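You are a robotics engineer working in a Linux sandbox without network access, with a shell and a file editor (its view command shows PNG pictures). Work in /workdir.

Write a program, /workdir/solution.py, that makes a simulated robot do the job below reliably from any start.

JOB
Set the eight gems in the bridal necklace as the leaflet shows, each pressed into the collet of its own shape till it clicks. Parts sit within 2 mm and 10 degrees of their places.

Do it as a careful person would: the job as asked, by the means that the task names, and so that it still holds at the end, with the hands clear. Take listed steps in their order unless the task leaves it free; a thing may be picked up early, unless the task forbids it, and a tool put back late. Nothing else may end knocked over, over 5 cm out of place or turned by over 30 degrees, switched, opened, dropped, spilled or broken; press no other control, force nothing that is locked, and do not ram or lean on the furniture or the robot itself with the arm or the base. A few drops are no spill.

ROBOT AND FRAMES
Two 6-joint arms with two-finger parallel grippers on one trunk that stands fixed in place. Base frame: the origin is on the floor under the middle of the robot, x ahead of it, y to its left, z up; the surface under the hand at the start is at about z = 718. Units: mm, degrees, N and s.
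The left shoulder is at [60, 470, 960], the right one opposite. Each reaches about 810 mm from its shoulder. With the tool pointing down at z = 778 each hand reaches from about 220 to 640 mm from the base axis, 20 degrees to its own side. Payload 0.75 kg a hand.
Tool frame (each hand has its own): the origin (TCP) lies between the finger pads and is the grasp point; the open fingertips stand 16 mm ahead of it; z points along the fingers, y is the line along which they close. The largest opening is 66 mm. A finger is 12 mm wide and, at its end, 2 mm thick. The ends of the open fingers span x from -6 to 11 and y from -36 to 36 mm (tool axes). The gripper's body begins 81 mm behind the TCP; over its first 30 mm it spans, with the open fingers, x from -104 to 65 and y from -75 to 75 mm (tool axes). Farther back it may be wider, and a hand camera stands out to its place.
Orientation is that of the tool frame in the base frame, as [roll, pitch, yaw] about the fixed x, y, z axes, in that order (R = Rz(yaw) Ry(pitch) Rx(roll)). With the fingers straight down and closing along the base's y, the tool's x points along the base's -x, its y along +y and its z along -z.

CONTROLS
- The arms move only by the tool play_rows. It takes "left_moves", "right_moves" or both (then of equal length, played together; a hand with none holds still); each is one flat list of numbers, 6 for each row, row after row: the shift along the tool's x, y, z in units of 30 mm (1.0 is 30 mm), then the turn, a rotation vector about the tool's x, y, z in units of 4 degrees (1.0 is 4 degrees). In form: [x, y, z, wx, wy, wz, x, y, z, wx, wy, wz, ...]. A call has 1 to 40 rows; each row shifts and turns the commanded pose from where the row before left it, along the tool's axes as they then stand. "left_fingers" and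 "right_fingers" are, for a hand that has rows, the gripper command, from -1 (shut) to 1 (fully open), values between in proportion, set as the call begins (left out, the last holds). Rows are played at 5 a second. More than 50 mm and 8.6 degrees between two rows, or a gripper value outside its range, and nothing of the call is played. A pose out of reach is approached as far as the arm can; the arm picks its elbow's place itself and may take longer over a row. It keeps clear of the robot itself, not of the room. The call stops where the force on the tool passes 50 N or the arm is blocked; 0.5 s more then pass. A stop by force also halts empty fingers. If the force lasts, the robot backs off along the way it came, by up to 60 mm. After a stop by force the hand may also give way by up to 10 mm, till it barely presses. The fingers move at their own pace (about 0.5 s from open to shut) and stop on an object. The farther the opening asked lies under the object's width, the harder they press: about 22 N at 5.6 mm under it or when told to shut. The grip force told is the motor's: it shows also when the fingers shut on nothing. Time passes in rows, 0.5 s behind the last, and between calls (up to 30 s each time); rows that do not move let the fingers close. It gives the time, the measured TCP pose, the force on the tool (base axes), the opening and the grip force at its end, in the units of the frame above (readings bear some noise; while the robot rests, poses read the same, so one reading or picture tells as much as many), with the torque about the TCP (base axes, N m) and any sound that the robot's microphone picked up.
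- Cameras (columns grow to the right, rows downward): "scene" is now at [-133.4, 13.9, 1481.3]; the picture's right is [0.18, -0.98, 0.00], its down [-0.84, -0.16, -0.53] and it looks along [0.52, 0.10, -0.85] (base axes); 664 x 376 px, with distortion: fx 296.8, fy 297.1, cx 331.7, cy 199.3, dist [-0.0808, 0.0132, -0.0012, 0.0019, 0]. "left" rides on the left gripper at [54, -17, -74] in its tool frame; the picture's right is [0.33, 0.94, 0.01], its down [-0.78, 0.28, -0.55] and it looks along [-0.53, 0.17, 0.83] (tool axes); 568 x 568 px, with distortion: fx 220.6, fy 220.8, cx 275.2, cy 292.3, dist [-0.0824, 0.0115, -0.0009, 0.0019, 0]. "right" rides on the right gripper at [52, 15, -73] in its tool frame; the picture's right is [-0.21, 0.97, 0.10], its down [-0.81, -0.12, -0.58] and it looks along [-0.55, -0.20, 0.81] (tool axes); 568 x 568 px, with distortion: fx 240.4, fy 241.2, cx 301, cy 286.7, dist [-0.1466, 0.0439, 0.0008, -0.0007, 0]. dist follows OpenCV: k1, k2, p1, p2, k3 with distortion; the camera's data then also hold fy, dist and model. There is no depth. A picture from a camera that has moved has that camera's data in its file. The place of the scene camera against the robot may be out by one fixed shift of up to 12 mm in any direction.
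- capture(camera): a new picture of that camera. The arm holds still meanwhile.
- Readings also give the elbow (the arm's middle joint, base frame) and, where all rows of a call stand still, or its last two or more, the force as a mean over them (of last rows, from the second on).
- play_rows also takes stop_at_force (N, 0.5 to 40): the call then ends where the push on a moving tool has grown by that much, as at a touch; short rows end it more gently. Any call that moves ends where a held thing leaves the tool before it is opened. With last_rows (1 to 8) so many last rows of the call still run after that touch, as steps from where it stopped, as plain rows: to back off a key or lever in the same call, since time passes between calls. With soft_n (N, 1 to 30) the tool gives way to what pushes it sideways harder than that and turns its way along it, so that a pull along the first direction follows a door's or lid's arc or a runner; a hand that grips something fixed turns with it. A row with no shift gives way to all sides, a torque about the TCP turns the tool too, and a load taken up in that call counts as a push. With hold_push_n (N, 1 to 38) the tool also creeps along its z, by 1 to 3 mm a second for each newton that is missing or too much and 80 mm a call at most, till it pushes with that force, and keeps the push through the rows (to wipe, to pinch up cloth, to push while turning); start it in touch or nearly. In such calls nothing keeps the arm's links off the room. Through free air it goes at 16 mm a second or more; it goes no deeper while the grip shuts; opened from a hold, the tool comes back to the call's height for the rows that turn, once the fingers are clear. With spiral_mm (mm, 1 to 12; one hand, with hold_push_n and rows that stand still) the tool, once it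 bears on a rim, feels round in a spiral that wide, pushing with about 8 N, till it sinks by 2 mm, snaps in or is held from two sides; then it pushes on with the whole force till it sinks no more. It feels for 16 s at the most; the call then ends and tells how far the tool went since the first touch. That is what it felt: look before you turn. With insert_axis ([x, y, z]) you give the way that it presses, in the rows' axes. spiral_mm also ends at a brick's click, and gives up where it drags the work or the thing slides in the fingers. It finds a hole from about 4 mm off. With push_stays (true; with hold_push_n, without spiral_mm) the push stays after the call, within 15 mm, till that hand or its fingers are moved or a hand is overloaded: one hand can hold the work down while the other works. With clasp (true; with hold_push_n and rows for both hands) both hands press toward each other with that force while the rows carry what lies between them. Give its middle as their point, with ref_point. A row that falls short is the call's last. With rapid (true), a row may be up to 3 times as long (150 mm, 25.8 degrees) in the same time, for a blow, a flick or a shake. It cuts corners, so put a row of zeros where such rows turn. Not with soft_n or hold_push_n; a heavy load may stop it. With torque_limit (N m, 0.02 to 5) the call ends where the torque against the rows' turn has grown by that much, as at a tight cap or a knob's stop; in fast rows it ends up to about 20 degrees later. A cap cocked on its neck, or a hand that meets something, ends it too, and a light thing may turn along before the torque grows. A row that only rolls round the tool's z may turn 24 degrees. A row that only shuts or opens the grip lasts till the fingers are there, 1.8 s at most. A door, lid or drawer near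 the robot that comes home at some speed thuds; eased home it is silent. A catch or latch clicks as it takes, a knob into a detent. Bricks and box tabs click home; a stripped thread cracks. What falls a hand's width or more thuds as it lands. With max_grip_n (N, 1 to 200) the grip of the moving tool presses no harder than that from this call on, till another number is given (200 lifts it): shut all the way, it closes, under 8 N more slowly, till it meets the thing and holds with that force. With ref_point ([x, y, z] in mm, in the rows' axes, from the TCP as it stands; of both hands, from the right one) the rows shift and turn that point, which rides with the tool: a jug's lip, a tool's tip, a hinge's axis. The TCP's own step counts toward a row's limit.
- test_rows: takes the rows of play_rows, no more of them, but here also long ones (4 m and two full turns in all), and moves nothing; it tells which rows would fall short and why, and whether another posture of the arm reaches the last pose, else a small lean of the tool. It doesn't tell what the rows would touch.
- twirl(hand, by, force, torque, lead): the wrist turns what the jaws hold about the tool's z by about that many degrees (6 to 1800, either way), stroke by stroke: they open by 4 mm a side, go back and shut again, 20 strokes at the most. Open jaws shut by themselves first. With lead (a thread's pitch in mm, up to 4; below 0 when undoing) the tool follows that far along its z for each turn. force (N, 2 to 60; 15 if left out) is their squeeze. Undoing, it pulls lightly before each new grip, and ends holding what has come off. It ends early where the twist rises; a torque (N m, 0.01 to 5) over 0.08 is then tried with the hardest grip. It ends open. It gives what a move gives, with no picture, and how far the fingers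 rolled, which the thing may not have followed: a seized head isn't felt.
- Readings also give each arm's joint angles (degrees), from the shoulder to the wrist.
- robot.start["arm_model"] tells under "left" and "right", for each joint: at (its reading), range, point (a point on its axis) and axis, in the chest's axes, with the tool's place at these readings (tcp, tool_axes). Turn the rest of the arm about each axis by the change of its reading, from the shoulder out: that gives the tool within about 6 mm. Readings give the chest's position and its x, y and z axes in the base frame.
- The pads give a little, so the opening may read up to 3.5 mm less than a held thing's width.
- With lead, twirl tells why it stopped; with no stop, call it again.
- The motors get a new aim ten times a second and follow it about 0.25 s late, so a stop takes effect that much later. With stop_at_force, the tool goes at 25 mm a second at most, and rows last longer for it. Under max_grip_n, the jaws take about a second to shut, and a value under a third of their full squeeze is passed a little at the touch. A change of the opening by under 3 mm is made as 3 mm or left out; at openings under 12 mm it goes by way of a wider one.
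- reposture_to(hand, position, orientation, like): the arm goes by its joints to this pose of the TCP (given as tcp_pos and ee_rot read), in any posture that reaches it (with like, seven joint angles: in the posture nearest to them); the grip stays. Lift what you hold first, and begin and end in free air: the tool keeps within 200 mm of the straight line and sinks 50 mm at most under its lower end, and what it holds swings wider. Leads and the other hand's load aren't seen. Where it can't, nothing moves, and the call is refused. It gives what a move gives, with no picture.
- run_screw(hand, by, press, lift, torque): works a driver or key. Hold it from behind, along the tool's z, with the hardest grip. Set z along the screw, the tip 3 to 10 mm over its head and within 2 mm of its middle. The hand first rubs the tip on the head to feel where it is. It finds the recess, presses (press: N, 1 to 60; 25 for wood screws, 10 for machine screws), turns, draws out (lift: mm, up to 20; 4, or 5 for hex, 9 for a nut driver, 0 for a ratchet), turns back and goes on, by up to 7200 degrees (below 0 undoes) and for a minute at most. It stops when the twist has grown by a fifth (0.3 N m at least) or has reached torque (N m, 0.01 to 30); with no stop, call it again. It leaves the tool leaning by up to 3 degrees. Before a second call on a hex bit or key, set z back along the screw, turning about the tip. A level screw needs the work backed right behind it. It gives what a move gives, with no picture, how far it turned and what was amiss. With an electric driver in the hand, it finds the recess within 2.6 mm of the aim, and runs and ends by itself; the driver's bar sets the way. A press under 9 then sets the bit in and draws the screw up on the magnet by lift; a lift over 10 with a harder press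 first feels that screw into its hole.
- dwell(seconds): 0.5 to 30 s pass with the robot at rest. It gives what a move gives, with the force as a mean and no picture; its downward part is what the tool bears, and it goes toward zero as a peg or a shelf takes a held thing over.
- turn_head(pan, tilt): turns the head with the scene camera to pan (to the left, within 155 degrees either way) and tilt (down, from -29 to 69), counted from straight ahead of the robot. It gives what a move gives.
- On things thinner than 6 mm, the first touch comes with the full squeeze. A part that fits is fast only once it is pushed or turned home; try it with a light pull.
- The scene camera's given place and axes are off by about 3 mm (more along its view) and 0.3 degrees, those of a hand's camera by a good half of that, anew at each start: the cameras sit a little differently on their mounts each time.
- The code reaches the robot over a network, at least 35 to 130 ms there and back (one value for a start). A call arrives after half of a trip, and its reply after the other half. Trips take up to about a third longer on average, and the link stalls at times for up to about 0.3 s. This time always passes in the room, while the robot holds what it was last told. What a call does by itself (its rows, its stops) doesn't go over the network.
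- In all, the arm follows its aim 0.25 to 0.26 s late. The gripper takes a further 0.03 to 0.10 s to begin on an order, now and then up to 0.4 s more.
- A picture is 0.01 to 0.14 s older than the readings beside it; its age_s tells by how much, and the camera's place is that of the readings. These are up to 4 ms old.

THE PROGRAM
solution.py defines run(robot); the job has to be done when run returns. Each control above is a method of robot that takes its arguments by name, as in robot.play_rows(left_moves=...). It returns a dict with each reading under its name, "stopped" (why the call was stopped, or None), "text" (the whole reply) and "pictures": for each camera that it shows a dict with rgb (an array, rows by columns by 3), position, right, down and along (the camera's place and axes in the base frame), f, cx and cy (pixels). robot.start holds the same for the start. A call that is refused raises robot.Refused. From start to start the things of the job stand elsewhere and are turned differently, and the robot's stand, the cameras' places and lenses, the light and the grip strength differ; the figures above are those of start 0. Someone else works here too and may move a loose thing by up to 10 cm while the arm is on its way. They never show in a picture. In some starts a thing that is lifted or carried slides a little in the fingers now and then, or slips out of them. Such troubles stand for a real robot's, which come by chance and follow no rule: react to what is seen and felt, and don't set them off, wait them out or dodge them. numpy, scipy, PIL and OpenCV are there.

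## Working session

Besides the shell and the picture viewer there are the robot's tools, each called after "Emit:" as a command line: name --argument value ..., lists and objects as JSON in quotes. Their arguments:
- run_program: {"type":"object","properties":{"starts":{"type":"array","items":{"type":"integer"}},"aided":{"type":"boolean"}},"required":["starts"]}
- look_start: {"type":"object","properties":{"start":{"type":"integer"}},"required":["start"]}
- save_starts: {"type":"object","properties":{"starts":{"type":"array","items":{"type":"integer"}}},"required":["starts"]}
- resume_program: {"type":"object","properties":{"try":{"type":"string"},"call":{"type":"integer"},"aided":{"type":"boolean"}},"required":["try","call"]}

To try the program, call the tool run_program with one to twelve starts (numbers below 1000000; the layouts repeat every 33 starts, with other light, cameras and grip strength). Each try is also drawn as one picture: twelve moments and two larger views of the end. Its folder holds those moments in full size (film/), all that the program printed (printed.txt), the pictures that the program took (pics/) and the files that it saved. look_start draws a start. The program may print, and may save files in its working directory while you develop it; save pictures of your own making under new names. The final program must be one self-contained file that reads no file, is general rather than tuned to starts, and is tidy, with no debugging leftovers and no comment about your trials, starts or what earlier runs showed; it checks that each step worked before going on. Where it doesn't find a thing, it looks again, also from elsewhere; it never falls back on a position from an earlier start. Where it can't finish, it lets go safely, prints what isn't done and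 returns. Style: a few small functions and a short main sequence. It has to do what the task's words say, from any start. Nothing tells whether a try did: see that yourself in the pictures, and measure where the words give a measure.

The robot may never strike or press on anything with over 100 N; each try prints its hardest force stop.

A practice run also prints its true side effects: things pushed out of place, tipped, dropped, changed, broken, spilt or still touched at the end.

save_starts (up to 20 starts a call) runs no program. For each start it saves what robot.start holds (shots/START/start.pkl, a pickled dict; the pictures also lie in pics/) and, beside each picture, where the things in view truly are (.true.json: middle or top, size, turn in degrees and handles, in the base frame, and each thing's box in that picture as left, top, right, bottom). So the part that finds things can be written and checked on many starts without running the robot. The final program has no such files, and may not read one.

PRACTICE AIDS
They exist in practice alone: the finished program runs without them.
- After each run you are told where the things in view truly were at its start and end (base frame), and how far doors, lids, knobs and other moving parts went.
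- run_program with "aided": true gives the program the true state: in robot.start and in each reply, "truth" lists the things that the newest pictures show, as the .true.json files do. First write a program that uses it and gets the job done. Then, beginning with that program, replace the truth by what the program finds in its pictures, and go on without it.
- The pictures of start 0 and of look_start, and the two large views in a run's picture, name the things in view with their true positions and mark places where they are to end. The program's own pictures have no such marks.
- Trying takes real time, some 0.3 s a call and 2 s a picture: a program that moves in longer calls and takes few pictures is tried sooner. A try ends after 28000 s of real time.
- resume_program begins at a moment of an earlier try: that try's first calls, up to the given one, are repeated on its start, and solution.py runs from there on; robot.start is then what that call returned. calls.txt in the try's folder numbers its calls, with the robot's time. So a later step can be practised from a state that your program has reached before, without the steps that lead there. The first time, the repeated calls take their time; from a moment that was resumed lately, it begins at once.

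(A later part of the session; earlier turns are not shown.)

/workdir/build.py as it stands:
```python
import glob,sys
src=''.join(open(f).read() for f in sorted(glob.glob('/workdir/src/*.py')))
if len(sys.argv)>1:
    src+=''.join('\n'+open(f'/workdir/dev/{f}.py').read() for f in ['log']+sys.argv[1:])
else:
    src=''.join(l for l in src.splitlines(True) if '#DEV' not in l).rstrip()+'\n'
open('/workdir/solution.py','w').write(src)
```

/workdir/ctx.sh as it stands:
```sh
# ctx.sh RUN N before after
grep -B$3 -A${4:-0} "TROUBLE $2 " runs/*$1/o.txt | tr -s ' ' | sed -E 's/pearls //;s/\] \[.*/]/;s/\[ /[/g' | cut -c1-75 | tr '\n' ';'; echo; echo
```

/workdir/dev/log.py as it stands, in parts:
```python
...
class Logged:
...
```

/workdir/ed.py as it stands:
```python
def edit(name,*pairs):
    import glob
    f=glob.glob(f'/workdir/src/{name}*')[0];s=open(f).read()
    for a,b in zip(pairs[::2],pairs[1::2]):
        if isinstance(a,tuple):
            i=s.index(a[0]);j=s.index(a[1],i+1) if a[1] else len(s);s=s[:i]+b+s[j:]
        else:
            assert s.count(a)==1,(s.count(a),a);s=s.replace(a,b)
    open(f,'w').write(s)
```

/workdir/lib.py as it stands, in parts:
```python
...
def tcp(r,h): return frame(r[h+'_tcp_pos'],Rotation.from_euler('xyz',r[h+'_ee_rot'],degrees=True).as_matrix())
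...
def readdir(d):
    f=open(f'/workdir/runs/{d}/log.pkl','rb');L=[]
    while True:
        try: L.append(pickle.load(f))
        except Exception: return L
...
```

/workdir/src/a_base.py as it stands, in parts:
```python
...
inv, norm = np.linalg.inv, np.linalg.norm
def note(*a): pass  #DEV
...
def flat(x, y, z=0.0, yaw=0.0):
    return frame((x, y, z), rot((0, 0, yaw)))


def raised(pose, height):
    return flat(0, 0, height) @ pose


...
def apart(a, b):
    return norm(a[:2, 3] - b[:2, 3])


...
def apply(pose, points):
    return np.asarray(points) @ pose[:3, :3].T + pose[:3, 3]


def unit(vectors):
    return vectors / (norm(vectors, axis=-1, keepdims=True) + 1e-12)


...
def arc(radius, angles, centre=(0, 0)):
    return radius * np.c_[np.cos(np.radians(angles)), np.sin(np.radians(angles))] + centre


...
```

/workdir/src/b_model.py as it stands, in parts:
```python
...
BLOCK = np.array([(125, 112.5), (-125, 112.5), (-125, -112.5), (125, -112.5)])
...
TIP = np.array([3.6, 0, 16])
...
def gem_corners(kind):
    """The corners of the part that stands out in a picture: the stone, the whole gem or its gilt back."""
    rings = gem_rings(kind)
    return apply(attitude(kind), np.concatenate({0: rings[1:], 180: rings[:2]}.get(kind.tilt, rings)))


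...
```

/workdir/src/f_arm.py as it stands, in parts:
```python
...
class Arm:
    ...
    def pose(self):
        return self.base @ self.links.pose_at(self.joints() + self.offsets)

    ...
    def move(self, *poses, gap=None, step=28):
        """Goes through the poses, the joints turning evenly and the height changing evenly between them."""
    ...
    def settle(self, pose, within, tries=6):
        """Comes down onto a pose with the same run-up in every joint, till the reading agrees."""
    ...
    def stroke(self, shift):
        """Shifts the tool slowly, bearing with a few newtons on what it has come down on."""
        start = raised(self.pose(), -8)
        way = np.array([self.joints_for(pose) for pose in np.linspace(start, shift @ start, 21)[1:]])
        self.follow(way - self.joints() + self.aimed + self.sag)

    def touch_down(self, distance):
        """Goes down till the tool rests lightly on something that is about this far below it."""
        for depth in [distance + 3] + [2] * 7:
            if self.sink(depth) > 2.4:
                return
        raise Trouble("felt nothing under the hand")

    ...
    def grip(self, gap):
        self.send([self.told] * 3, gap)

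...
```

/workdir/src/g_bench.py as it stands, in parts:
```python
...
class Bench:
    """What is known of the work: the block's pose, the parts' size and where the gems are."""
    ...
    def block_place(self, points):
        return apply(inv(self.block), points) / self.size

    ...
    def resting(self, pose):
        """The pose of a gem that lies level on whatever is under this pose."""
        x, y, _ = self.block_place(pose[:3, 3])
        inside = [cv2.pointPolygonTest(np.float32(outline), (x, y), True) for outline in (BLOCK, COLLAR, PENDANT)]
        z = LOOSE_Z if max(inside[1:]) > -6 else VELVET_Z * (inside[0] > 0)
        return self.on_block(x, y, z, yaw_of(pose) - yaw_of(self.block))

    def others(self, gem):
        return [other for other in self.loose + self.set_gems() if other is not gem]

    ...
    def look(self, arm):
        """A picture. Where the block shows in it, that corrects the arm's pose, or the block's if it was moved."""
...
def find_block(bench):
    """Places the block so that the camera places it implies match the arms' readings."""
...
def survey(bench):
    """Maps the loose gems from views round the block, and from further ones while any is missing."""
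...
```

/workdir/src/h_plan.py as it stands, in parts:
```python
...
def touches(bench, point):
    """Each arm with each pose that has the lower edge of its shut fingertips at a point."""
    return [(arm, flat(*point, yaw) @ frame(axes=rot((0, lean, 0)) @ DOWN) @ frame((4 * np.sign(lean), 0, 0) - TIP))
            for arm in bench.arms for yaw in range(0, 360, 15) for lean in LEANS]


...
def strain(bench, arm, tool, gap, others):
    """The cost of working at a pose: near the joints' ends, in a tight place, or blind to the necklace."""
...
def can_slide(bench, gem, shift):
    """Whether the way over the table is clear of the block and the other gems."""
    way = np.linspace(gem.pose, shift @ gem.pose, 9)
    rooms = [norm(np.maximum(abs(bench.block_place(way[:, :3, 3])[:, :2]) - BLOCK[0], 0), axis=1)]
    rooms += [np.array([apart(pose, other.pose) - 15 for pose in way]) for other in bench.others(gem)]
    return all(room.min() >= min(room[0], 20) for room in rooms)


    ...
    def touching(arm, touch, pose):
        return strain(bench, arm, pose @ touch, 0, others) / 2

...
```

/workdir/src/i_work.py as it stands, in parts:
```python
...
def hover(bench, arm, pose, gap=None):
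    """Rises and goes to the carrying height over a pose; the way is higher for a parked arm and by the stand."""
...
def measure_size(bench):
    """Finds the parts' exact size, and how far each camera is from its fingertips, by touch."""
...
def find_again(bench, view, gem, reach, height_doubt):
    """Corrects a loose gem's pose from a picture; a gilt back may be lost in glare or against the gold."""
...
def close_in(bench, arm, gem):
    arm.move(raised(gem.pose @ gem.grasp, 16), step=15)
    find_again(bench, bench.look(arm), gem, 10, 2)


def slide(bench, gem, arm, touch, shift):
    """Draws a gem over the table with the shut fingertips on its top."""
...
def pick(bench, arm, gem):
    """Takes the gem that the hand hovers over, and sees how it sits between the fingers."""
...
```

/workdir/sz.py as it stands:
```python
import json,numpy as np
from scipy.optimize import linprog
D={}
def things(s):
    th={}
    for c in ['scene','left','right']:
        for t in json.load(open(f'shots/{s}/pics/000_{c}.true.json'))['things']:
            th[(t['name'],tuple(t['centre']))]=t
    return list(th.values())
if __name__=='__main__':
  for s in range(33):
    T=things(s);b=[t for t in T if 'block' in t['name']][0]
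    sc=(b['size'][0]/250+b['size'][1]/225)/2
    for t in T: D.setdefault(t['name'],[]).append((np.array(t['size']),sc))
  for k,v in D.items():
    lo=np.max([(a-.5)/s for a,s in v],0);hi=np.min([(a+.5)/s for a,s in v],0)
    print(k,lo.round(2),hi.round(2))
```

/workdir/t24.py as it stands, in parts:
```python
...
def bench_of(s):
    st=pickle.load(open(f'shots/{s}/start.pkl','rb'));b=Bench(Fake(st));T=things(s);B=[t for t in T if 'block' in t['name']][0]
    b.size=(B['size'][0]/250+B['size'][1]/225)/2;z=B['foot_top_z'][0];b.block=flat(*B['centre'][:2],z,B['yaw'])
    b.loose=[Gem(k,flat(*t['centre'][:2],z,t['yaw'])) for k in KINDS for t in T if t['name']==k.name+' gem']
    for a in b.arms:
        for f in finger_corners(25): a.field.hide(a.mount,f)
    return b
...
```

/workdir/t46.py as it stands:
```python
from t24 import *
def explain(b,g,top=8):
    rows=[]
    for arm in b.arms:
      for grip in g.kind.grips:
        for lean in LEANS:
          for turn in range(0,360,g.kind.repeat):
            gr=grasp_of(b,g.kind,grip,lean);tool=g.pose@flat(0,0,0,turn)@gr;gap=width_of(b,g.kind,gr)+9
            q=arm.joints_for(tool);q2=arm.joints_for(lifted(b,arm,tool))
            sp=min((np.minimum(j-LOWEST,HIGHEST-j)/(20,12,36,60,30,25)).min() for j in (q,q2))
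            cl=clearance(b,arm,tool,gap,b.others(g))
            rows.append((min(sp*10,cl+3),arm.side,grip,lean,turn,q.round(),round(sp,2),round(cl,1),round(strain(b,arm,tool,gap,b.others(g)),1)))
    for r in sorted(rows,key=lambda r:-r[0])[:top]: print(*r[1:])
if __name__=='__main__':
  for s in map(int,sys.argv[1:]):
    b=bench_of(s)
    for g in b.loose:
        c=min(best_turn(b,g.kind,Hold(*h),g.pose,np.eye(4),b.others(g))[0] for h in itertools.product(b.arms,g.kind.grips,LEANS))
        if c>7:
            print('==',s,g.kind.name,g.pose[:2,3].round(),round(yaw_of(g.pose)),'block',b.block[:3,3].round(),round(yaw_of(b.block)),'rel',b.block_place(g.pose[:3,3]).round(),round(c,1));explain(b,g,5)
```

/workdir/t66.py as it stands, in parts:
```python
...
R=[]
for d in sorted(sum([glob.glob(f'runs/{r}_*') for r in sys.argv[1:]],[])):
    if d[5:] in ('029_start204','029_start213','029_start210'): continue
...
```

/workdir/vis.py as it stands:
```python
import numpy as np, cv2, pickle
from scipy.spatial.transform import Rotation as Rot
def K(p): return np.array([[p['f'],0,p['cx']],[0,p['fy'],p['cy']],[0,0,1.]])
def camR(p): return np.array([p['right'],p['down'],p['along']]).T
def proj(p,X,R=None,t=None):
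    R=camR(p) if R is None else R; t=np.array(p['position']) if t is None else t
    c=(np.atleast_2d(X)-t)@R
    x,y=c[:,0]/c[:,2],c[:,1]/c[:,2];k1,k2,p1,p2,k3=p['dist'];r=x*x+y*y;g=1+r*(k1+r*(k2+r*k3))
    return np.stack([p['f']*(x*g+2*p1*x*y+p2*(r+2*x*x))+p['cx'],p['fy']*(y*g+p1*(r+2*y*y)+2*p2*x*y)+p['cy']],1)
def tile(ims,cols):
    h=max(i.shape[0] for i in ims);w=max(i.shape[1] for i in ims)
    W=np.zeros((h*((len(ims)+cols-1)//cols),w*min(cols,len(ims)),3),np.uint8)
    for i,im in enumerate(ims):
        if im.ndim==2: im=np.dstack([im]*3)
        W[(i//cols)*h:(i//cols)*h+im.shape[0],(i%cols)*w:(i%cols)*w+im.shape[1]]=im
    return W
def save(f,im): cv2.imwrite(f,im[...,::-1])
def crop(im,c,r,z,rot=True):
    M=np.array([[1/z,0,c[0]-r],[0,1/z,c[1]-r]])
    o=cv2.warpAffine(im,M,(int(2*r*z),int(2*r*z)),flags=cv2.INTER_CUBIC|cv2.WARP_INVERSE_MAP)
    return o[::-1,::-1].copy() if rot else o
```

```bash
cd /workdir; export OMP_NUM_THREADS=1; sed -n 400,413p runs/034_start7013/o.txt | cut -c1-120; cat > t70.py <<'E'
from lib import *
L=readdir('034_start7013')
for i in list(range(430,439))+list(range(464,472)):
    n,k,r=L[i]
    if n=='play_rows': print(i,len(k['left_moves'])//6,apply(tcp(r,'left'),TIP).round(1),r['left_ee_rot'],r['left_force'],r['left_finger_gap'],[l[:80] for l in r['text'].splitlines() if 'heard' in l])
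    else: print(i,[(t['centre'],t['yaw'],t['tilt']) for t in r['truth'] if t['name']=='square gem'])
E
python t70.py
```

```text
    push 7 [-3.2  3.9 16.4] [390.45  96.95 771.25] False
    push 14 [ 2.9 -0.5 23.7] [390.64  96.75 770.14] True
SET square 427 825.6
  slide 10.7 1.7 ('left', array([56.68, 19.67]))
    look 429 left pearls 0.00 ag 0.00 False [0. 0. 0.] [-0. -0. -0.]
    found 429 0.92 0.97 [-3.73  4.22 -0.15] -2.1
    look 431 left pearls 0.00 ag 0.00 False [0. 0. 0.] [0. 0. 0.]
    found 431 0.95 0.94 [ 0.28 -0.01  0.18] 1.5
      settle [0.79 0.   0.44]
    look 438 left pearls 0.44 ag 0.18 False [0. 0. 0.] [ 0. -0. -0.]
    look 440 left pearls 0.19 ag 0.00 False [0. 0. 0.] [-0.  0.  0.]
    look 442 left pearls 0.00 ag 0.00 False [0. 0. 0.] [-0.  0.  0.]
EXAM 442 square 0 0.44 [0.45 0.53]
TROUBLE 442 the square gem is not what lies there
430 4 [182.9 291.  742.9] [-177.7, -43.4, 178.0] [0.7, 0.3, 2.8] 40.0 []
431 [([391.0, 98.0, 747.0], -145.0, 0), ([189.0, 292.0, 719.0], 152.0, 0)]
432 3 [182.5 291.  742.3] [-177.9, -43.5, 178.1] [2.4, -0.4, 2.8] 0.0 []
433 8 [183.4 289.7 732.2] [-177.8, -43.3, 179.9] [-3.3, 2.6, 4.4] 0.0 []
434 3 [183.  290.  727.1] [-177.6, -43.6, 179.8] [-3.8, 4.8, 18.0] 0.0 []
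435 20 [237.8 309.2 717.1] [-177.5, -43.6, 179.3] [-6.6, 2.9, 4.1] 0.0 []
436 3 [235.3 309.7 735.2] [-177.5, -44.0, 179.0] [5.9, -2.3, -8.2] 0.0 []
437 32 [256.2 309.  787.2] [178.8, -0.4, 30.2] [-0.5, -1.2, 3.9] 44.8 []
438 [([391.0, 98.0, 747.0], -145.0, 0), ([190.0, 291.0, 719.0], 154.0, 0)]
464 [([391.0, 98.0, 747.0], -145.0, 0), ([190.0, 291.0, 719.0], 154.0, 0)]
465 3 [186.  289.9 742.1] [-177.9, -43.3, 179.4] [2.5, -0.3, 2.5] 0.0 []
466 8 [184.6 286.3 731. ] [-177.7, -43.3, -178.0] [-4.6, 2.3, 4.6] 0.0 []
467 8 [184.1 286.8 731.9] [-177.8, -42.9, -177.7] [-2.7, 3.3, 5.8] 0.0 []
468 8 [183.9 288.  732.9] [-177.8, -43.3, -177.8] [-4.2, 3.8, 4.6] 0.0 []
469 3 [183.  288.8 727.3] [-177.6, -43.5, -178.1] [-4.2, 4.7, 15.5] 0.0 []
470 20 [238.9 307.6 716.2] [-177.6, -43.5, -178.3] [-6.0, 2.6, 4.7] 0.0 []
471 3 [236.5 307.7 732.4] [-177.8, -44.0, -178.5] [5.7, -2.3, -8.2] 0.0 []
```

```bash
cd /workdir; export OMP_NUM_THREADS=1; cat > t71.py <<'E'
from lib import *
for d in sorted(sum([glob.glob(f'runs/{r}_*') for r in sys.argv[1:]],[])):
    if not os.path.exists(d+'/o.txt'): continue
    o=open(d+'/o.txt').read().splitlines()
    if not any(' slide ' in l and 'array' in l for l in o): continue
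    L=readdir(os.path.basename(d));c=0
    for j,l in enumerate(o):
        if ' slide ' in l and 'array' in l and c<3:
            c+=1
            try:
                h='left' if 'left' in l else 'right';sh=np.array(eval(re.search(r'array\((.*?\])',l)[1]));i=int(o[j+3].split()[1])
                k=next(k for k in range(i,i+12) if len(L[k][1].get(h+'_moves',[]))==120)
                P=tcp(L[k-1][2],h);p=apply(P,TIP);q=apply(tcp(L[k][2],h),TIP)
                g=min([t for t in L[i][2]['truth'] if 'gem' in t['name']],key=lambda t:norm(t['centre'][:2]-p[:2]))
                g2=min([t for _,_,r in L[k:k+9] for t in r.get('truth') or [] if t['name']==g['name']],key=lambda t:norm(t['centre'][:2]-(p+q)[:2]/2))
                u=np.r_[unit(sh),0]
                print(d[5:8]+d[14:],g['name'][:2],'lean',round(np.degrees(np.arcsin(P[2,0]))),'dir·z %.2f dir·y %.2f'%(u@P[:3,2],u@P[:3,1]),'plan',round(norm(sh)),'moved',round(norm(np.subtract(g2['centre'],g['centre']))),'dz %.1f'%(q[2]-p[2]),'F',L[k-1][2][h+'_force'][2],L[k][2][h+'_force'][2])
            except Exception as e: print(d,repr(e)[:50])
E
python t71.py '02[4-9]' '03[0-4]'
```

```text
runs/024_start113 StopIteration()
runs/024_start113 ValueError("invalid literal for int() with base 10
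runs/024_start113 ValueError("invalid literal for int() with base 10
runs/024_start142 ValueError("invalid literal for int() with base 10
runs/024_start142 StopIteration()
runs/024_start142 StopIteration()
runs/024_start146 ValueError("invalid literal for int() with base 10
runs/024_start146 ValueError("invalid literal for int() with base 10
runs/024_start146 ValueError("invalid literal for int() with base 10
runs/024_start4 StopIteration()
runs/024_start4 ValueError("invalid literal for int() with base 10
runs/024_start4 ValueError("invalid literal for int() with base 10
runs/025_start142 KeyError('right_tcp_pos')
runs/025_start4 KeyError('left_tcp_pos')
026113 dr lean 36 dir·z -0.50 dir·y -0.49 plan 90 moved 67 dz -8.6 F 7.5 -6.8
runs/026_start142 StopIteration()
026142 sq lean 41 dir·z -0.33 dir·y 0.91 plan 90 moved 25 dz -7.6 F 7.0 -9.9
026146 dr lean 36 dir·z -0.50 dir·y -0.51 plan 90 moved 82 dz -0.5 F 7.4 -3.4
026146 ro lean 39 dir·z -0.52 dir·y 0.47 plan 90 moved 79 dz -0.5 F 6.4 -2.3
0264 ro lean -40 dir·z -0.24 dir·y 0.90 plan 90 moved 38 dz -8.7 F 7.2 -7.8
029208 sq lean -41 dir·z -0.20 dir·y -0.97 plan 60 moved 51 dz 0.4 F 7.7 -3.1
029208 sq lean -38 dir·z -0.46 dir·y -0.74 plan 30 moved 25 dz 0.1 F 6.3 -3.5
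031212 dr lean 36 dir·z -0.49 dir·y -0.51 plan 90 moved 79 dz -0.4 F 6.5 -2.8
0333017 dr lean 36 dir·z -0.50 dir·y -0.49 plan 90 moved 80 dz -0.5 F 7.3 -3.2
0336010 ro lean -44 dir·z -0.65 dir·y 0.32 plan 30 moved 25 dz 0.1 F 8.9 -4.4
0336010 sm lean -47 dir·z -0.57 dir·y 0.56 plan 90 moved 73 dz -10.3 F 7.9 -10.3
0344003 sq lean -40 dir·z 0.02 dir·y -0.99 plan 90 moved 88 dz 0.5 F 7.9 -4.8
0346010 ro lean -46 dir·z -0.72 dir·y -0.03 plan 30 moved 36 dz -6.3 F 7.9 -7.9
0346010 ro lean 40 dir·z 0.05 dir·y -1.00 plan 30 moved 20 dz -0.7 F 6.0 12.1
0347013 sq lean 44 dir·z -0.66 dir·y 0.30 plan 60 moved 1 dz -10.0 F 18.0 4.1
0347013 sq lean 44 dir·z -0.67 dir·y 0.27 plan 60 moved 2 dz -11.1 F 15.5 4.7
0347013 sq lean 43 dir·z -0.67 dir·y 0.26 plan 60 moved 1 dz -11.8 F 21.2 4.8
```

```bash
cd /workdir; export OMP_NUM_THREADS=1; cat > e.py <<'E'
from ed import edit
edit('i_','''with the shut fingertips on its top."""''','''with the shut fingertips hooked behind its crown."""''',
'''    arm.settle(flat(*-2.5 * unit(shift[:2, 3]), 5) @ gem.pose @ touch, (1, 1, 2), tries=3)
    arm.touch_down(5)
    arm.stroke(shift)
    gem.pose = bench.resting(arm.pose() @ inv(touch))
''','''    way = unit(shift[:2, 3]) @ gem.pose[:2, :2]
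    behind = (gem_corners(gem.kind)[:, :2] - gem.kind.waist) @ way * bench.size
    hook = flat(*HOOK * behind.min() * way) @ touch
    arm.settle(raised(gem.pose @ hook, 5), (1, 1, 2), tries=3)
    arm.touch_down(6)
    arm.stroke(shift)
    gem.pose = bench.resting(arm.pose() @ inv(hook))
''')
E
python e.py; cat > dev/exp13.py <<'E'
HOOK = 0.66
def run(robot):
    global HOOK
    robot = Logged(robot); bench = Bench(robot); find_block(bench); measure_size(bench); survey(bench)
    rng = np.random.default_rng(int(bench.block[0, 3] * 10))
    def true(gem, pose):
        T = [t for t in robot.last.get('truth') or [] if t['name'] == gem.kind.name + ' gem']
        return min(T, key=lambda t: norm(t['centre'][:2] - pose[:2, 3]))
    for gem in list(bench.loose):
        for HOOK in (0.25, 0.66):
            try:
                top = np.r_[gem.kind.waist, gem_corners(gem.kind)[:, 2].max()] * bench.size
                ways = [w for w in touches(bench, top) if abs(w[1][2, 0]) > 0.5]; rng.shuffle(ways)
                for way in ways[:150]:
                    shift = flat(*arc(45, [rng.uniform(0, 360)])[0]); end = shift @ gem.pose
                    if can_slide(bench, gem, shift) and apart(end, bench.block) < max(230, apart(gem.pose, bench.block)) and max(strain(bench, way[0], p @ way[1], 0, bench.others(gem)) for p in (gem.pose, end)) < 5: break
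                else: continue
                arm = way[0]; hover(bench, arm, gem.pose @ way[1], 40); bench.look(arm); a = true(gem, gem.pose)
                slide(bench, gem, *way, shift); hover(bench, arm, arm.pose(), 40); v = bench.look(arm); b = true(gem, gem.pose)
                m = np.subtract(b['centre'], a['centre'])[:2]; u = unit(shift[:2, 3]); P = arm.pose()
                note('DROP', gem.kind.name[:2], HOOK, round(np.degrees(np.arcsin(P[2, 0]))), 'z %.1f y %.1f' % (u @ P[:2, 2], u @ P[:2, 1]), 'moved', round(m @ u), round(m @ (-u[1], u[0])), b['tilt'])
                gem.pose = flat(*m) @ inv(shift) @ end
                gem.pose = gem.pose @ flat(0, 0, 0, b['yaw'] - a['yaw'])
            except (Trouble, ValueError) as t: note('TROUBLE', robot.n, str(t)[:60]); break
E
python build.py exp13
```

```text
(no output)
```

Emit:
run_program --starts '[7013,3017,2002,5024]' --aided true

```text
start 7013: the program ran to its end; ended at 474 s after 267 calls; force stops 1, the hardest at 61 N; side effects: none; picture: runs/035_start7013/film.png
truly, at the start (base frame, mm): oval gem middle [320.0, 179.0, 719.0], turned -119.0 degrees; drop gem middle [436.0, -329.0, 719.0], turned 4.0 degrees; round gem middle [306.0, 270.0, 719.0], turned 159.0 degrees; round gem middle [197.0, 163.0, 719.0], turned -126.0 degrees; square gem middle [399.0, -296.0, 719.0], turned -97.0 degrees; square gem middle [189.0, 292.0, 719.0], turned 152.0 degrees; small round gem middle [594.0, -132.0, 719.0], turned 119.0 degrees; small round gem middle [491.0, -211.0, 719.0], turned -152.0 degrees; necklace setting block middle [423.0, 25.0, 729.0], turned -57.0 degrees; scrap tray middle [243.0, 492.0, 728.0], turned -100.0 degrees; leaflet middle [755.0, 131.0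, 836.0], turned -56.0 degrees
truly, at the end (base frame, mm): drop gem middle [431.0, -326.0, 719.0], turned 4.0 degrees; round gem middle [219.0, 188.0, 719.0], turned -127.0 degrees; square gem middle [427.0, -263.0, 719.0], turned -101.0 degrees; square gem middle [217.0, 280.0, 719.0], turned 153.0 degrees; necklace setting block middle [424.0, 27.0, 729.0], turned -57.0 degrees; scrap tray middle [243.0, 492.0, 728.0], turned -100.0 degrees

start 3017: the program ran to its end; ended at 420 s after 250 calls; force stops 1, the hardest at 65 N; side effects: necklace stone is still touched; picture: runs/035_start3017/film.png
truly, at the start (base frame, mm): drop gem middle [596.0, 38.0, 719.0], turned -160.0 degrees; round gem middle [606.0, -163.0, 719.0], turned -76.0 degrees; square gem middle [413.0, -220.0, 719.0], turned -158.0 degrees; square gem middle [376.0, 190.0, 719.0], turned 131.0 degrees; small round gem middle [570.0, -238.0, 719.0], turned 76.0 degrees; small round gem middle [475.0, 191.0, 719.0], turned 64.0 degrees; necklace setting block middle [451.0, -39.0, 729.0], turned -85.0 degrees; leaflet middle [770.0, -117.0, 844.0], turned -82.0 degrees
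truly, at the end (base frame, mm): oval gem middle [460.0, 274.0, 719.0], turned -31.0 degrees; round gem middle [608.0, -162.0, 719.0], turned -76.0 degrees; square gem middle [410.0, -233.0, 719.0], turned -156.0 degrees; leaflet middle [770.0, -117.0, 844.0], turned -82.0 degrees; necklace setting block middle [451.0, -39.0, 729.0], turned -85.0 degrees; scrap tray middle [436.0, 472.0, 725.0], turned -65.0 degrees; stained dial middle [322.0, 715.0, 751.0], turned -51.0 degrees; onyx clock case middle [317.0, 711.0, 745.0], turned -51.0 degrees

start 2002: the program ran to its end; ended at 436 s after 240 calls; force stops 0; side effects: necklace stone is still touched; picture: runs/035_start2002/film.png
truly, at the start (base frame, mm): oval gem middle [358.0, 110.0, 728.0], turned -14.0 degrees; drop gem middle [459.0, 136.0, 728.0], turned -80.0 degrees; round gem middle [428.0, 80.0, 728.0], turned 173.0 degrees; round gem middle [307.0, -372.0, 728.0], turned 97.0 degrees; square gem middle [414.0, -289.0, 728.0], turned -121.0 degrees; square gem middle [458.0, -279.0, 728.0], turned -42.0 degrees; small round gem middle [481.0, 86.0, 728.0], turned 89.0 degrees; necklace setting block middle [394.0, -94.0, 738.0], turned -104.0 degrees; leaflet middle [718.0, -277.0, 863.0], turned -105.0 degrees; scrap tray middle [546.0, 364.0, 735.0], turned -144.0 degrees
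truly, at the end (base frame, mm): oval gem middle [316.0, 85.0, 728.0], turned -21.0 degrees; drop gem middle [522.0, 142.0, 728.0], turned -75.0 degrees; round gem middle [385.0, 83.0, 728.0], turned 121.0 degrees; round gem middle [347.0, -361.0, 728.0], turned 93.0 degrees; square gem middle [373.0, -312.0, 728.0], turned -136.0 degrees; square gem middle [426.0, -267.0, 728.0], turned -47.0 degrees; small round gem middle [525.0, 63.0, 728.0], turned 89.0 degrees; necklace setting block middle [394.0, -94.0, 738.0], turned -104.0 degrees; leaflet middle [718.0, -277.0, 863.0], turned -105.0 degrees; scrap tray middle [546.0, 364.0, 735.0], turned -144.0 degrees

start 5024: the program ran to its end; ended at 540 s after 281 calls; force stops 0; side effects: none; picture: runs/035_start5024/film.png
truly, at the start (base frame, mm): oval gem middle [397.0, 42.0, 736.0], turned -57.0 degrees; drop gem middle [573.0, 128.0, 736.0], turned -125.0 degrees; round gem middle [480.0, -247.0, 736.0], turned -14.0 degrees; round gem middle [587.0, -301.0, 736.0], turned 23.0 degrees; square gem middle [414.0, -154.0, 736.0], turned 32.0 degrees; square gem middle [610.0, 194.0, 736.0], turned -3.0 degrees; small round gem middle [578.0, -226.0, 736.0], turned -157.0 degrees; small round gem middle [651.0, 158.0, 736.0], turned 133.0 degrees; necklace setting block middle [576.0, -41.0, 745.0], turned -82.0 degrees
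truly, at the end (base frame, mm): oval gem middle [386.0, 7.0, 736.0], turned -52.0 degrees; drop gem middle [539.0, 159.0, 736.0], turned -123.0 degrees; round gem middle [472.0, -251.0, 736.0], turned -3.0 degrees; round gem middle [579.0, -310.0, 736.0], turned 80.0 degrees; square gem middle [453.0, -120.0, 736.0], turned 31.0 degrees; square gem middle [565.0, 197.0, 736.0], turned -2.0 degrees; small round gem middle [628.0, -226.0, 736.0], turned 178.0 degrees; small round gem middle [609.0, 154.0, 736.0], turned 134.0 degrees; necklace setting block middle [583.0, -31.0, 745.0], turned -81.0 degrees; scrap tray middle [597.0, 411.0, 743.0], turned -81.0 degrees
```

```bash
cd /workdir; for d in runs/035*; do echo $d; grep -E "DROP|TROUBLE" $d/o.txt | sed 's/DROP //' | tr '\n' ';'; echo; done
```

```text
runs/035_start2002
sm 0.25 -38 z 0.3 y -0.9 moved 9 5 0;sm 0.66 -38 z 0.1 y -1.0 moved 40 -4 0;sq 0.25 -46 z 0.5 y -0.8 moved 0 0 0;sq 0.66 39 z 0.4 y -0.8 moved 46 9 0;TROUBLE 101 the drop gem is not where it was;ro 0.25 -38 z -0.5 y 0.6 moved -7 3 0;ro 0.66 41 z 0.1 y 1.0 moved 50 6 0;sq 0.25 -38 z 0.6 y 0.1 moved 6 -10 0;sq 0.66 39 z -0.2 y 1.0 moved 42 2 0;ov 0.25 34 z -0.2 y -0.9 moved 1 0 0;ov 0.66 -34 z -0.3 y 0.9 moved 48 3 0;ro 0.25 -33 z 0.5 y 0.1 moved 2 -3 0;ro 0.66 -41 z -0.5 y 0.7 moved 40 4 0;TROUBLE 240 a pose is out of the right arm's reach;
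runs/035_start3017
sq 0.25 -35 z -0.5 y -0.5 moved 37 11 0;sq 0.66 -33 z 0.1 y -1.0 moved 44 1 0;sm 0.25 -39 z 0.6 y -0.0 moved 38 13 0;sm 0.66 -34 z -0.3 y 0.8 moved 40 -9 0;sm 0.25 -43 z -0.5 y -0.8 moved 41 2 0;TROUBLE 137 the right arm stopped: stopped in row 6 (right hand): the fo;dr 0.25 39 z -0.6 y -0.4 moved 38 2 0;dr 0.66 -43 z -0.5 y 0.7 moved 35 -3 0;sq 0.25 35 z -0.6 y 0.2 moved 34 9 0;sq 0.66 35 z -0.5 y 0.6 moved 43 8 0;ro 0.25 -40 z 0.2 y -1.0 moved 35 9 0;ov 0.25 -38 z 0.5 y -0.5 moved 33 2 0;ov 0.66 -34 z -0.4 y -0.7 moved 41 -8 0;TROUBLE 250 a pose is out of the right arm's reach;
runs/035_start5024
sm 0.25 34 z -0.5 y 0.3 moved 0 1 0;sm 0.66 -48 z -0.4 y -0.8 moved 42 -6 0;dr 0.25 38 z -0.3 y 0.9 moved 1 0 0;dr 0.66 -34 z -0.5 y -0.3 moved 44 -10 0;sq 0.25 -46 z -0.6 y 0.5 moved 0 0 0;sq 0.66 39 z -0.5 y -0.7 moved 45 -3 0;sm 0.25 -38 z -0.5 y 0.6 moved -6 -1 0;sm 0.66 41 z 0.3 y 0.9 moved 47 0 0;ro 0.25 -42 z 0.6 y 0.6 moved 1 0 0;ro 0.66 41 z -0.1 y -1.0 moved -12 3 0;ro 0.25 41 z 0.4 y 0.8 moved -2 5 0;ro 0.66 35 z -0.2 y -0.9 moved -3 -3 0;sq 0.25 44 z 0.7 y -0.0 moved 1 1 0;sq 0.66 -47 z 0.1 y -1.0 moved 52 -1 0;ov 0.25 44 z 0.3 y 0.9 moved -4 5 0;ov 0.66 39 z -0.3 y 0.9 moved 41 -12 0;
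runs/035_start7013
sm 0.25 41 z -0.6 y 0.3 moved -2 2 0;sm 0.66 -48 z 0.1 y 1.0 moved 43 -15 0;sm 0.25 38 z -0.5 y -0.5 moved -4 1 0;sm 0.66 38 z -0.2 y 0.9 moved 43 15 0;sq 0.25 35 z -0.6 y -0.2 moved 1 -1 0;sq 0.66 36 z -0.6 y -0.1 moved 41 -9 0;TROUBLE 166 the left arm stopped: stopped in row 6 (left hand): the forc;ov 0.25 34 z 0.4 y -0.7 moved -1 -4 0;ov 0.66 -39 z 0.0 y 1.0 moved -1 -5 0;dr 0.25 -38 z -0.1 y 1.0 moved 0 5 0;dr 0.66 35 z -0.3 y -0.8 moved -1 1 0;sq 0.25 39 z -0.6 y 0.2 moved -1 -1 0;sq 0.66 42 z -0.7 y -0.2 moved 31 -4 0;ro 0.66 -48 z -0.6 y -0.5 moved 33 0 0;
```

```bash
cd /workdir; export OMP_NUM_THREADS=1; cat > t70.py <<'E'
from lib import *
for d,h,a,b in (('035_start3017','right',130,138),('035_start7013','left',159,167)):
  L=readdir(d)
  for i in range(a,b):
    n,k,r=L[i]
    if h+'_moves' in k: print(i,len(k[h+'_moves'])//6,apply(tcp(r,h),TIP).round(1),r[h+'_ee_rot'],r[h+'_force'],r[h+'_finger_gap'],r[h+'_joint angles'] if i>b-3 else '',(r['stopped'] or '')[:150])
    elif n=='capture': print(i,[(t['name'][:2],t['centre']) for t in r['truth'] if 'gem' in t['name'] or 'block' in t['name']])
E
python t70.py; ./ctx.sh 035_start3017 137 6;./ctx.sh 035_start7013 166 6
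```

```text
130 3 [ 534.  -233.3  732.5] [-175.8, 44.8, 162.5] [-5.1, -4.4, 4.9] 0.0  
131 1 [ 534.5 -233.3  731.2] [-175.9, 44.9, 162.5] [-6.1, -3.6, 6.7] 0.0  
132 1 [ 533.7 -233.5  727.3] [-175.8, 44.8, 162.6] [-5.7, -4.6, 4.8] 0.0  
133 1 [ 533.5 -233.6  726. ] [-175.9, 44.8, 162.5] [-4.5, -4.0, 5.1] 0.0  
134 1 [ 533.4 -234.   723.9] [-175.8, 44.8, 162.6] [-5.1, -4.9, 4.2] 0.0  
135 1 [ 533.6 -233.8  721.8] [-175.8, 44.8, 162.5] [-5.6, -4.4, 5.3] 0.0  
136 1 [ 533.9 -233.6  721.6] [-175.9, 44.9, 162.4] [-7.3, -6.1, 9.0] 0.0 [41.4, 48.6, 0.0, 93.7, -73.2, 41.9, 120.0] 
137 20 [ 534.7 -234.1  721.8] [-173.0, 45.4, 163.2] [-7.2, 0.1, 9.1] 0.0 [41.9, 49.7, 0.0, 91.4, -70.7, 44.9, 117.4] stopped in row 6 (right hand): the force on the tool passed its limit at 65 N (the readings are from after the stop); the commanded pose is now the me
159 3 [305.4 266.1 771.3] [178.6, 32.6, 50.5] [-0.3, -0.1, -7.2] 40.0  
160 [('ov', [320.0, 179.0, 719.0]), ('dr', [436.0, -329.0, 719.0]), ('ro', [306.0, 270.0, 719.0]), ('ro', [197.0, 163.0, 719.0]), ('sq', [427.0, -263.0, 719.0]), ('sq', [189.0, 292.0, 719.0]), ('sm', [573.0, -175.0, 719.0]), ('sm', [524.0, -180.0, 719.0]), ('ne', [424.0, 27.0, 729.0])]
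161 2 [304.8 264.  743.5] [178.0, 32.9, 53.5] [2.1, -0.9, 4.1] 40.0  
162 [('ov', [320.0, 179.0, 719.0]), ('dr', [436.0, -329.0, 719.0]), ('ro', [306.0, 270.0, 719.0]), ('ro', [197.0, 163.0, 719.0]), ('sq', [427.0, -263.0, 719.0]), ('sq', [189.0, 292.0, 719.0]), ('sm', [573.0, -175.0, 719.0]), ('sm', [524.0, -180.0, 719.0]), ('ne', [424.0, 27.0, 729.0])]
163 3 [303.5 264.7 742.2] [178.0, 32.8, 53.6] [-1.0, 0.5, 2.9] 0.0  
164 8 [301.9 266.4 733.3] [177.9, 32.7, 53.0] [-3.9, 1.7, 5.1] 0.0  
165 3 [302.2 266.1 726.6] [177.9, 32.9, 53.0] [-8.8, 6.4, 16.8] 0.0 [19.5, 31.1, 0.0, 125.9, 49.9, 43.6, -150.1] 
166 20 [304.  264.9 727.2] [179.0, 34.4, 53.5] [1.6, -1.2, -0.4] 0.0 [19.0, 32.1, 0.0, 124.4, 49.1, 45.9, -149.2] stopped in row 6 (left hand): the force on the tool passed its limit at 61 N (the readings are from after the stop); the commanded pose is now the mea
 look 124 right 0.00 ag 0.00 False [0. 0. 0.]; found 124 1.00 0.92 [4.23 -3.38 -3.03] 11.4; look 126 right 0.00 ag 0.00 False [0. 0. 0.]; found 126 0.94 0.85 [0.44 0.21 -2.34] 0.0; settle [0.86 0.74 0.65]; settle [0.16 0.17 0.36];TROUBLE 137 the right arm stopped: stopped in row 6 (right hand): the fo;

 look 158 left 0.33 ag 0.47 False [0. 0. 0.]; look 160 left 0.33 ag 0.00 False [0. 0. 0.]; found 160 0.89 0.87 [-2.76 -0.18 -3.24] 3.0; look 162 left 0.02 ag 0.00 False [0. 0. 0.]; found 162 0.89 0.57 [0.28 0.1 -2.49] -1.4; settle [0.42 0.3 0.44];TROUBLE 166 the left arm stopped: stopped in row 6 (left hand): the forc;
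```

```bash
cd /workdir; grep -l plan_slide t*.py lay*.py; f=$(grep -l plan_slide t*.py | tail -1); cat $f
```

```text
t49.py
t50.py
t64.py
from uz import *
ims=[]
for n in (155,268,272,274,299,301,310,329,348,161):
    j=pic(f'runs/032_start7013/pics/{n}_left.json');view=View(j)
    for piece in [piece for piece in STAND_EDGE if view.shows(inv(view.read), piece).any()]: view.hide(inv(view.read), piece, 0)
    im=j['rgb'];im[view.free==0,1]+=60;ims.append(label(cv2.resize(im[::-1,::-1],(200,200),interpolation=cv2.INTER_AREA),str(n)))
save('pics/m1.png',tile(ims,5))
from sv import state
B,V,T=state('031_start215',40,41)
for y in (350,200):
  for x in (180,165,150,135):
    g=Gem(KINDS[3],flat(x,y,B.block[2,3],152));B.loose=[g];c,h,t,go=plan(B,g);print((x,y),round(c,1),h.lean,plan_slide(B,g) is not None,end='; ')
```

```bash
cd /workdir; cat t49.py t50.py
```

```text
from t24 import *
import lib
lib.note=lambda *a:print(*a)
for s in map(int,sys.argv[1:]):
    b=bench_of(s)
    for g in b.loose:
        t=time.time();w=plan_slide(b,g)
        if time.time()-t>1.5: print(s,g.kind.name,g.pose[:2,3],f'{time.time()-t:.0f}s',w and w[0].joints_for(g.pose@w[1]).round())
from t46 import *
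import lib
lib.note=lambda *a:print(*a)
b=bench_of(10);g=min(b.loose,key=lambda g:norm(g.pose[:2,3]-(661,-94)))
for i in range(3):
    w=plan_slide(b,g)
    if not w: break
    g.pose=w[2]@g.pose;print(g.pose[:2,3],b.block_place(g.pose[:3,3]));explain(b,g,3);print(plan(b,g)[0])
print([ (t['name'],t['centre']) for t in things(10) if 'gem' not in t['name']])
```

```bash
cd /workdir; export OMP_NUM_THREADS=1; cat t24.py | head -20; cat > t72.py <<'E'
from t24 import *
import lib
out=[]
lib.note=lambda *a:out.append(a)
rng=np.random.default_rng(0)
for s in range(33):
    b=bench_of(s)
    for g in b.loose:
        p=g.pose
        for k in range(3):
            g.pose=flat(*arc(rng.uniform(30,100)*(k>0),[rng.uniform(0,360)])[0])@p@flat(0,0,0,rng.uniform(0,360)*(k>0))
            if 240<g.pose[0,3]<560 or (abs(b.block_place(g.pose[:3,3])[:2])<BLOCK[0]+15).all(): continue
            out.clear();w=plan_slide(b,g)
            if out: print(s,k,g.kind.name[:2],g.pose[:2,3].round(),out[0][1],out[0][2],flush=True)
        g.pose=p
E
cp -r src /tmp/src_old; (timeout 570 python t72.py > o1.txt 2>&1 &) ; sleep 5
cat > e.py <<'E'
from ed import edit
edit('i_',('def slide(','def pick('),'''def slide(bench, gem, arm, touch, shift):
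    """Feels a gem's top with the shut fingertips, then goes down behind it and pushes it over the table."""
    gem.grasp = touch
    hover(bench, arm, gem.pose @ touch, 40)
    find_again(bench, bench.look(arm), gem, 24, 2)
    close_in(bench, arm, gem)
    arm.grip(0)
    arm.settle(raised(gem.pose @ touch, 5), (1, 1, 2), tries=3)
    arm.touch_down(5)
    top = arm.pose()
    start, end = push_way(bench, gem, shift) @ top
    arm.move(raised(top, 4), raised(start, 10), start, end, step=5)
    arm.move(raised(end, 8), raised(end, 24), step=8)
    gem.pose = shift @ gem.pose


''')
edit('f_',('    def stroke(','    def touch_down'),'')
edit('h_','''def plan_slide(''','''def push_way(bench, gem, shift):
    """The steps from a gem's top to where the fingertips begin and end a push."""
    radius = norm(gem.kind.outline - gem.kind.waist, axis=1).max() * bench.size
    back = -unit(shift[:2, 3])
    return np.array([flat(*(radius + 4) * back, -6), shift @ flat(*radius * back, -6)])


def plan_slide(''','''            for way in ways:
                cost = onward + max(touching(*way, pose) for pose in np.linspace(gem.pose, shift @ gem.pose, 4))
''','''            poses = np.linspace(*push_way(bench, gem, shift) @ gem.pose, 4)
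            for way in ways:
                cost = onward + max(touching(*way, pose) for pose in poses)
''')
E
python e.py; timeout 560 python t72.py > o2.txt 2>&1; paste o1.txt <(awk '{print $NF}' o2.txt) | tr -s ' \t' ' ' | tr '\n' ';'
```

```text
from lib import *
from sz import things
class Fake:
    def __init__(s,st): s.start=st
def bench_of(s):
    st=pickle.load(open(f'shots/{s}/start.pkl','rb'));b=Bench(Fake(st));T=things(s);B=[t for t in T if 'block' in t['name']][0]
    b.size=(B['size'][0]/250+B['size'][1]/225)/2;z=B['foot_top_z'][0];b.block=flat(*B['centre'][:2],z,B['yaw'])
    b.loose=[Gem(k,flat(*t['centre'][:2],z,t['yaw'])) for k in KINDS for t in T if t['name']==k.name+' gem']
    for a in b.arms:
        for f in finger_corners(25): a.field.hide(a.mount,f)
    return b
if __name__=='__main__':
  for s in map(int,sys.argv[1:]):
    b=bench_of(s);out=[];t=time.time()
    for k in KINDS:
        for i in range(8):
            G=[g for g in b.loose if g.kind is k]
            if not G: break
            g=G[0];c,h,turn,goal=plan(b,g)
            out.append(f"{k.name[:2]}{h.arm.side[0].upper()}{h.lean or ''}"+(f":{c:.0f}" if c>4.5 else '')+('' if goal.purpose=="set" else '>'))
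3 2 ov [699. 173.] 10.3 6.2 10.3;3 1 dr [626. 49.] inf 6.4 17.8;4 0 ro [631. 46.] 17.5 6.6 17.5;8 1 dr [618. 209.] 12.3 2.2 3.4;8 1 sq [650. 161.] inf 5.4 3.9;10 0 sq [661. -94.] inf 11.5 17.8;10 2 sq [720. -99.] inf inf inf;11 2 ov [610. -13.] inf 7.1 inf;12 1 ro [649. 78.] 10.1 5.8 10.0;14 0 dr [596. 38.] inf 4.4 8.1;14 1 dr [609. -11.] inf inf inf;14 2 ro [585. 28.] inf inf inf;15 1 ro [166. -36.] 14.1 5.1 10.4;15 1 sq [ 151. -211.] inf inf inf;17 1 ro [161. 200.] inf 8.0 22.3;17 2 ro [146. 153.] inf inf inf;17 0 sq [189. 292.] 12.8 1.7 2.9;17 2 sq [157. 252.] inf inf inf;21 1 ov [187. 149.] inf 2.6 4.6;21 1 sm [ 171. -109.] 11.5 3.9 7.2;22 2 sm [654. -66.] 15.2 7.7 15.2;26 1 ro [736. 261.] 9.0 5.0 8.4;29 1 ro [172. 388.] 14.1 6.7 12.9;29 1 sm [679. -64.] inf inf inf;29 2 sm [640. 9.] inf inf inf;30 1 sm [170. 67.] inf 6.2 11.7;32 2 ov [ 584. -128.] inf 1.5 1.8;
```

```bash
cd /workdir; export OMP_NUM_THREADS=1; cat > e.py <<'E'
from ed import edit
edit('h_',('    radius = norm(gem.kind.outline - gem','def plan_slide('),'''    back = -unit(shift[:2, 3])
    edge = np.max((gem.kind.outline - gem.kind.waist) @ (back @ gem.pose[:2, :2])) * bench.size
    return np.array([flat(*(edge + 1.5) * back, -5), shift @ flat(*edge * back, -5)])


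''')
edit('i_','raised(start, 10)','raised(start, 9)')
E
python e.py; (timeout 560 python t72.py > o2.txt 2>&1 &); sed -i 's/for HOOK in (0.25, 0.66):/for HOOK in (45, 80):/;s/arc(45, /arc(HOOK, /' dev/exp13.py; python build.py exp13
```

```text
(no output)
```

Emit:
run_program --starts '[7013,3017,5024]' --aided true

```text
start 7013: the program ran to its end; ended at 531 s after 291 calls; force stops 0; side effects: none; picture: runs/036_start7013/film.png
truly, at the start (base frame, mm): oval gem middle [320.0, 179.0, 719.0], turned -119.0 degrees; drop gem middle [436.0, -329.0, 719.0], turned 4.0 degrees; round gem middle [306.0, 270.0, 719.0], turned 159.0 degrees; round gem middle [197.0, 163.0, 719.0], turned -126.0 degrees; square gem middle [399.0, -296.0, 719.0], turned -97.0 degrees; square gem middle [189.0, 292.0, 719.0], turned 152.0 degrees; small round gem middle [594.0, -132.0, 719.0], turned 119.0 degrees; small round gem middle [491.0, -211.0, 719.0], turned -152.0 degrees; necklace setting block middle [423.0, 25.0, 729.0], turned -57.0 degrees; scrap tray middle [243.0, 492.0, 728.0], turned -100.0 degrees; leaflet middle [755.0, 131.0, 836.0], turned -56.0 degrees
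truly, at the end (base frame, mm): oval gem middle [372.0, 195.0, 719.0], turned -70.0 degrees; drop gem middle [398.0, -248.0, 719.0], turned 28.0 degrees; round gem middle [255.0, 156.0, 719.0], turned -118.0 degrees; square gem middle [358.0, -246.0, 719.0], turned -83.0 degrees; square gem middle [307.0, 268.0, 719.0], turned 151.0 degrees; necklace setting block middle [447.0, -1.0, 729.0], turned -56.0 degrees; scrap tray middle [243.0, 492.0, 728.0], turned -100.0 degrees; leaflet middle [755.0, 131.0, 836.0], turned -56.0 degrees

start 3017: the program ran to its end; ended at 350 s after 203 calls; force stops 0; side effects: none; picture: runs/036_start3017/film.png
truly, at the start (base frame, mm): drop gem middle [596.0, 38.0, 719.0], turned -160.0 degrees; round gem middle [606.0, -163.0, 719.0], turned -76.0 degrees; square gem middle [413.0, -220.0, 719.0], turned -158.0 degrees; square gem middle [376.0, 190.0, 719.0], turned 131.0 degrees; small round gem middle [570.0, -238.0, 719.0], turned 76.0 degrees; small round gem middle [475.0, 191.0, 719.0], turned 64.0 degrees; necklace setting block middle [451.0, -39.0, 729.0], turned -85.0 degrees; leaflet middle [770.0, -117.0, 844.0], turned -82.0 degrees
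truly, at the end (base frame, mm): oval gem middle [391.0, 189.0, 719.0], turned -32.0 degrees; drop gem middle [611.0, 72.0, 719.0], turned -150.0 degrees; round gem middle [638.0, -133.0, 719.0], turned -77.0 degrees; round gem middle [608.0, -59.0, 719.0], turned -74.0 degrees; square gem middle [531.0, -209.0, 719.0], turned -162.0 degrees; square gem middle [332.0, 113.0, 719.0], turned 122.0 degrees; small round gem middle [607.0, -207.0, 719.0], turned 77.0 degrees; small round gem middle [558.0, 162.0, 719.0], turned 70.0 degrees; leaflet middle [770.0, -117.0, 844.0], turned -82.0 degrees; necklace setting block middle [451.0, -39.0, 729.0], turned -85.0 degrees; scrap tray middle [436.0, 472.0, 725.0], turned -65.0 degrees; stained dial middle [322.0, 715.0, 751.0], turned -51.0 degrees; onyx clock case middle [317.0, 711.0, 745.0], turned -51.0 degrees

start 5024: the program ran to its end; ended at 412 s after 224 calls; force stops 0; side effects: none; picture: runs/036_start5024/film.png
truly, at the start (base frame, mm): oval gem middle [397.0, 42.0, 736.0], turned -57.0 degrees; drop gem middle [573.0, 128.0, 736.0], turned -125.0 degrees; round gem middle [480.0, -247.0, 736.0], turned -14.0 degrees; round gem middle [587.0, -301.0, 736.0], turned 23.0 degrees; square gem middle [414.0, -154.0, 736.0], turned 32.0 degrees; square gem middle [610.0, 194.0, 736.0], turned -3.0 degrees; small round gem middle [578.0, -226.0, 736.0], turned -157.0 degrees; small round gem middle [651.0, 158.0, 736.0], turned 133.0 degrees; necklace setting block middle [576.0, -41.0, 745.0], turned -82.0 degrees
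truly, at the end (base frame, mm): oval gem middle [414.0, 43.0, 736.0], turned -62.0 degrees; drop gem middle [535.0, 109.0, 736.0], turned -132.0 degrees; round gem middle [460.0, -203.0, 736.0], turned 1.0 degrees; square gem middle [394.0, -73.0, 736.0], turned 40.0 degrees; square gem middle [546.0, 158.0, 736.0], turned -3.0 degrees; necklace setting block middle [576.0, -41.0, 745.0], turned -82.0 degrees; scrap tray middle [597.0, 411.0, 743.0], turned -81.0 degrees
```

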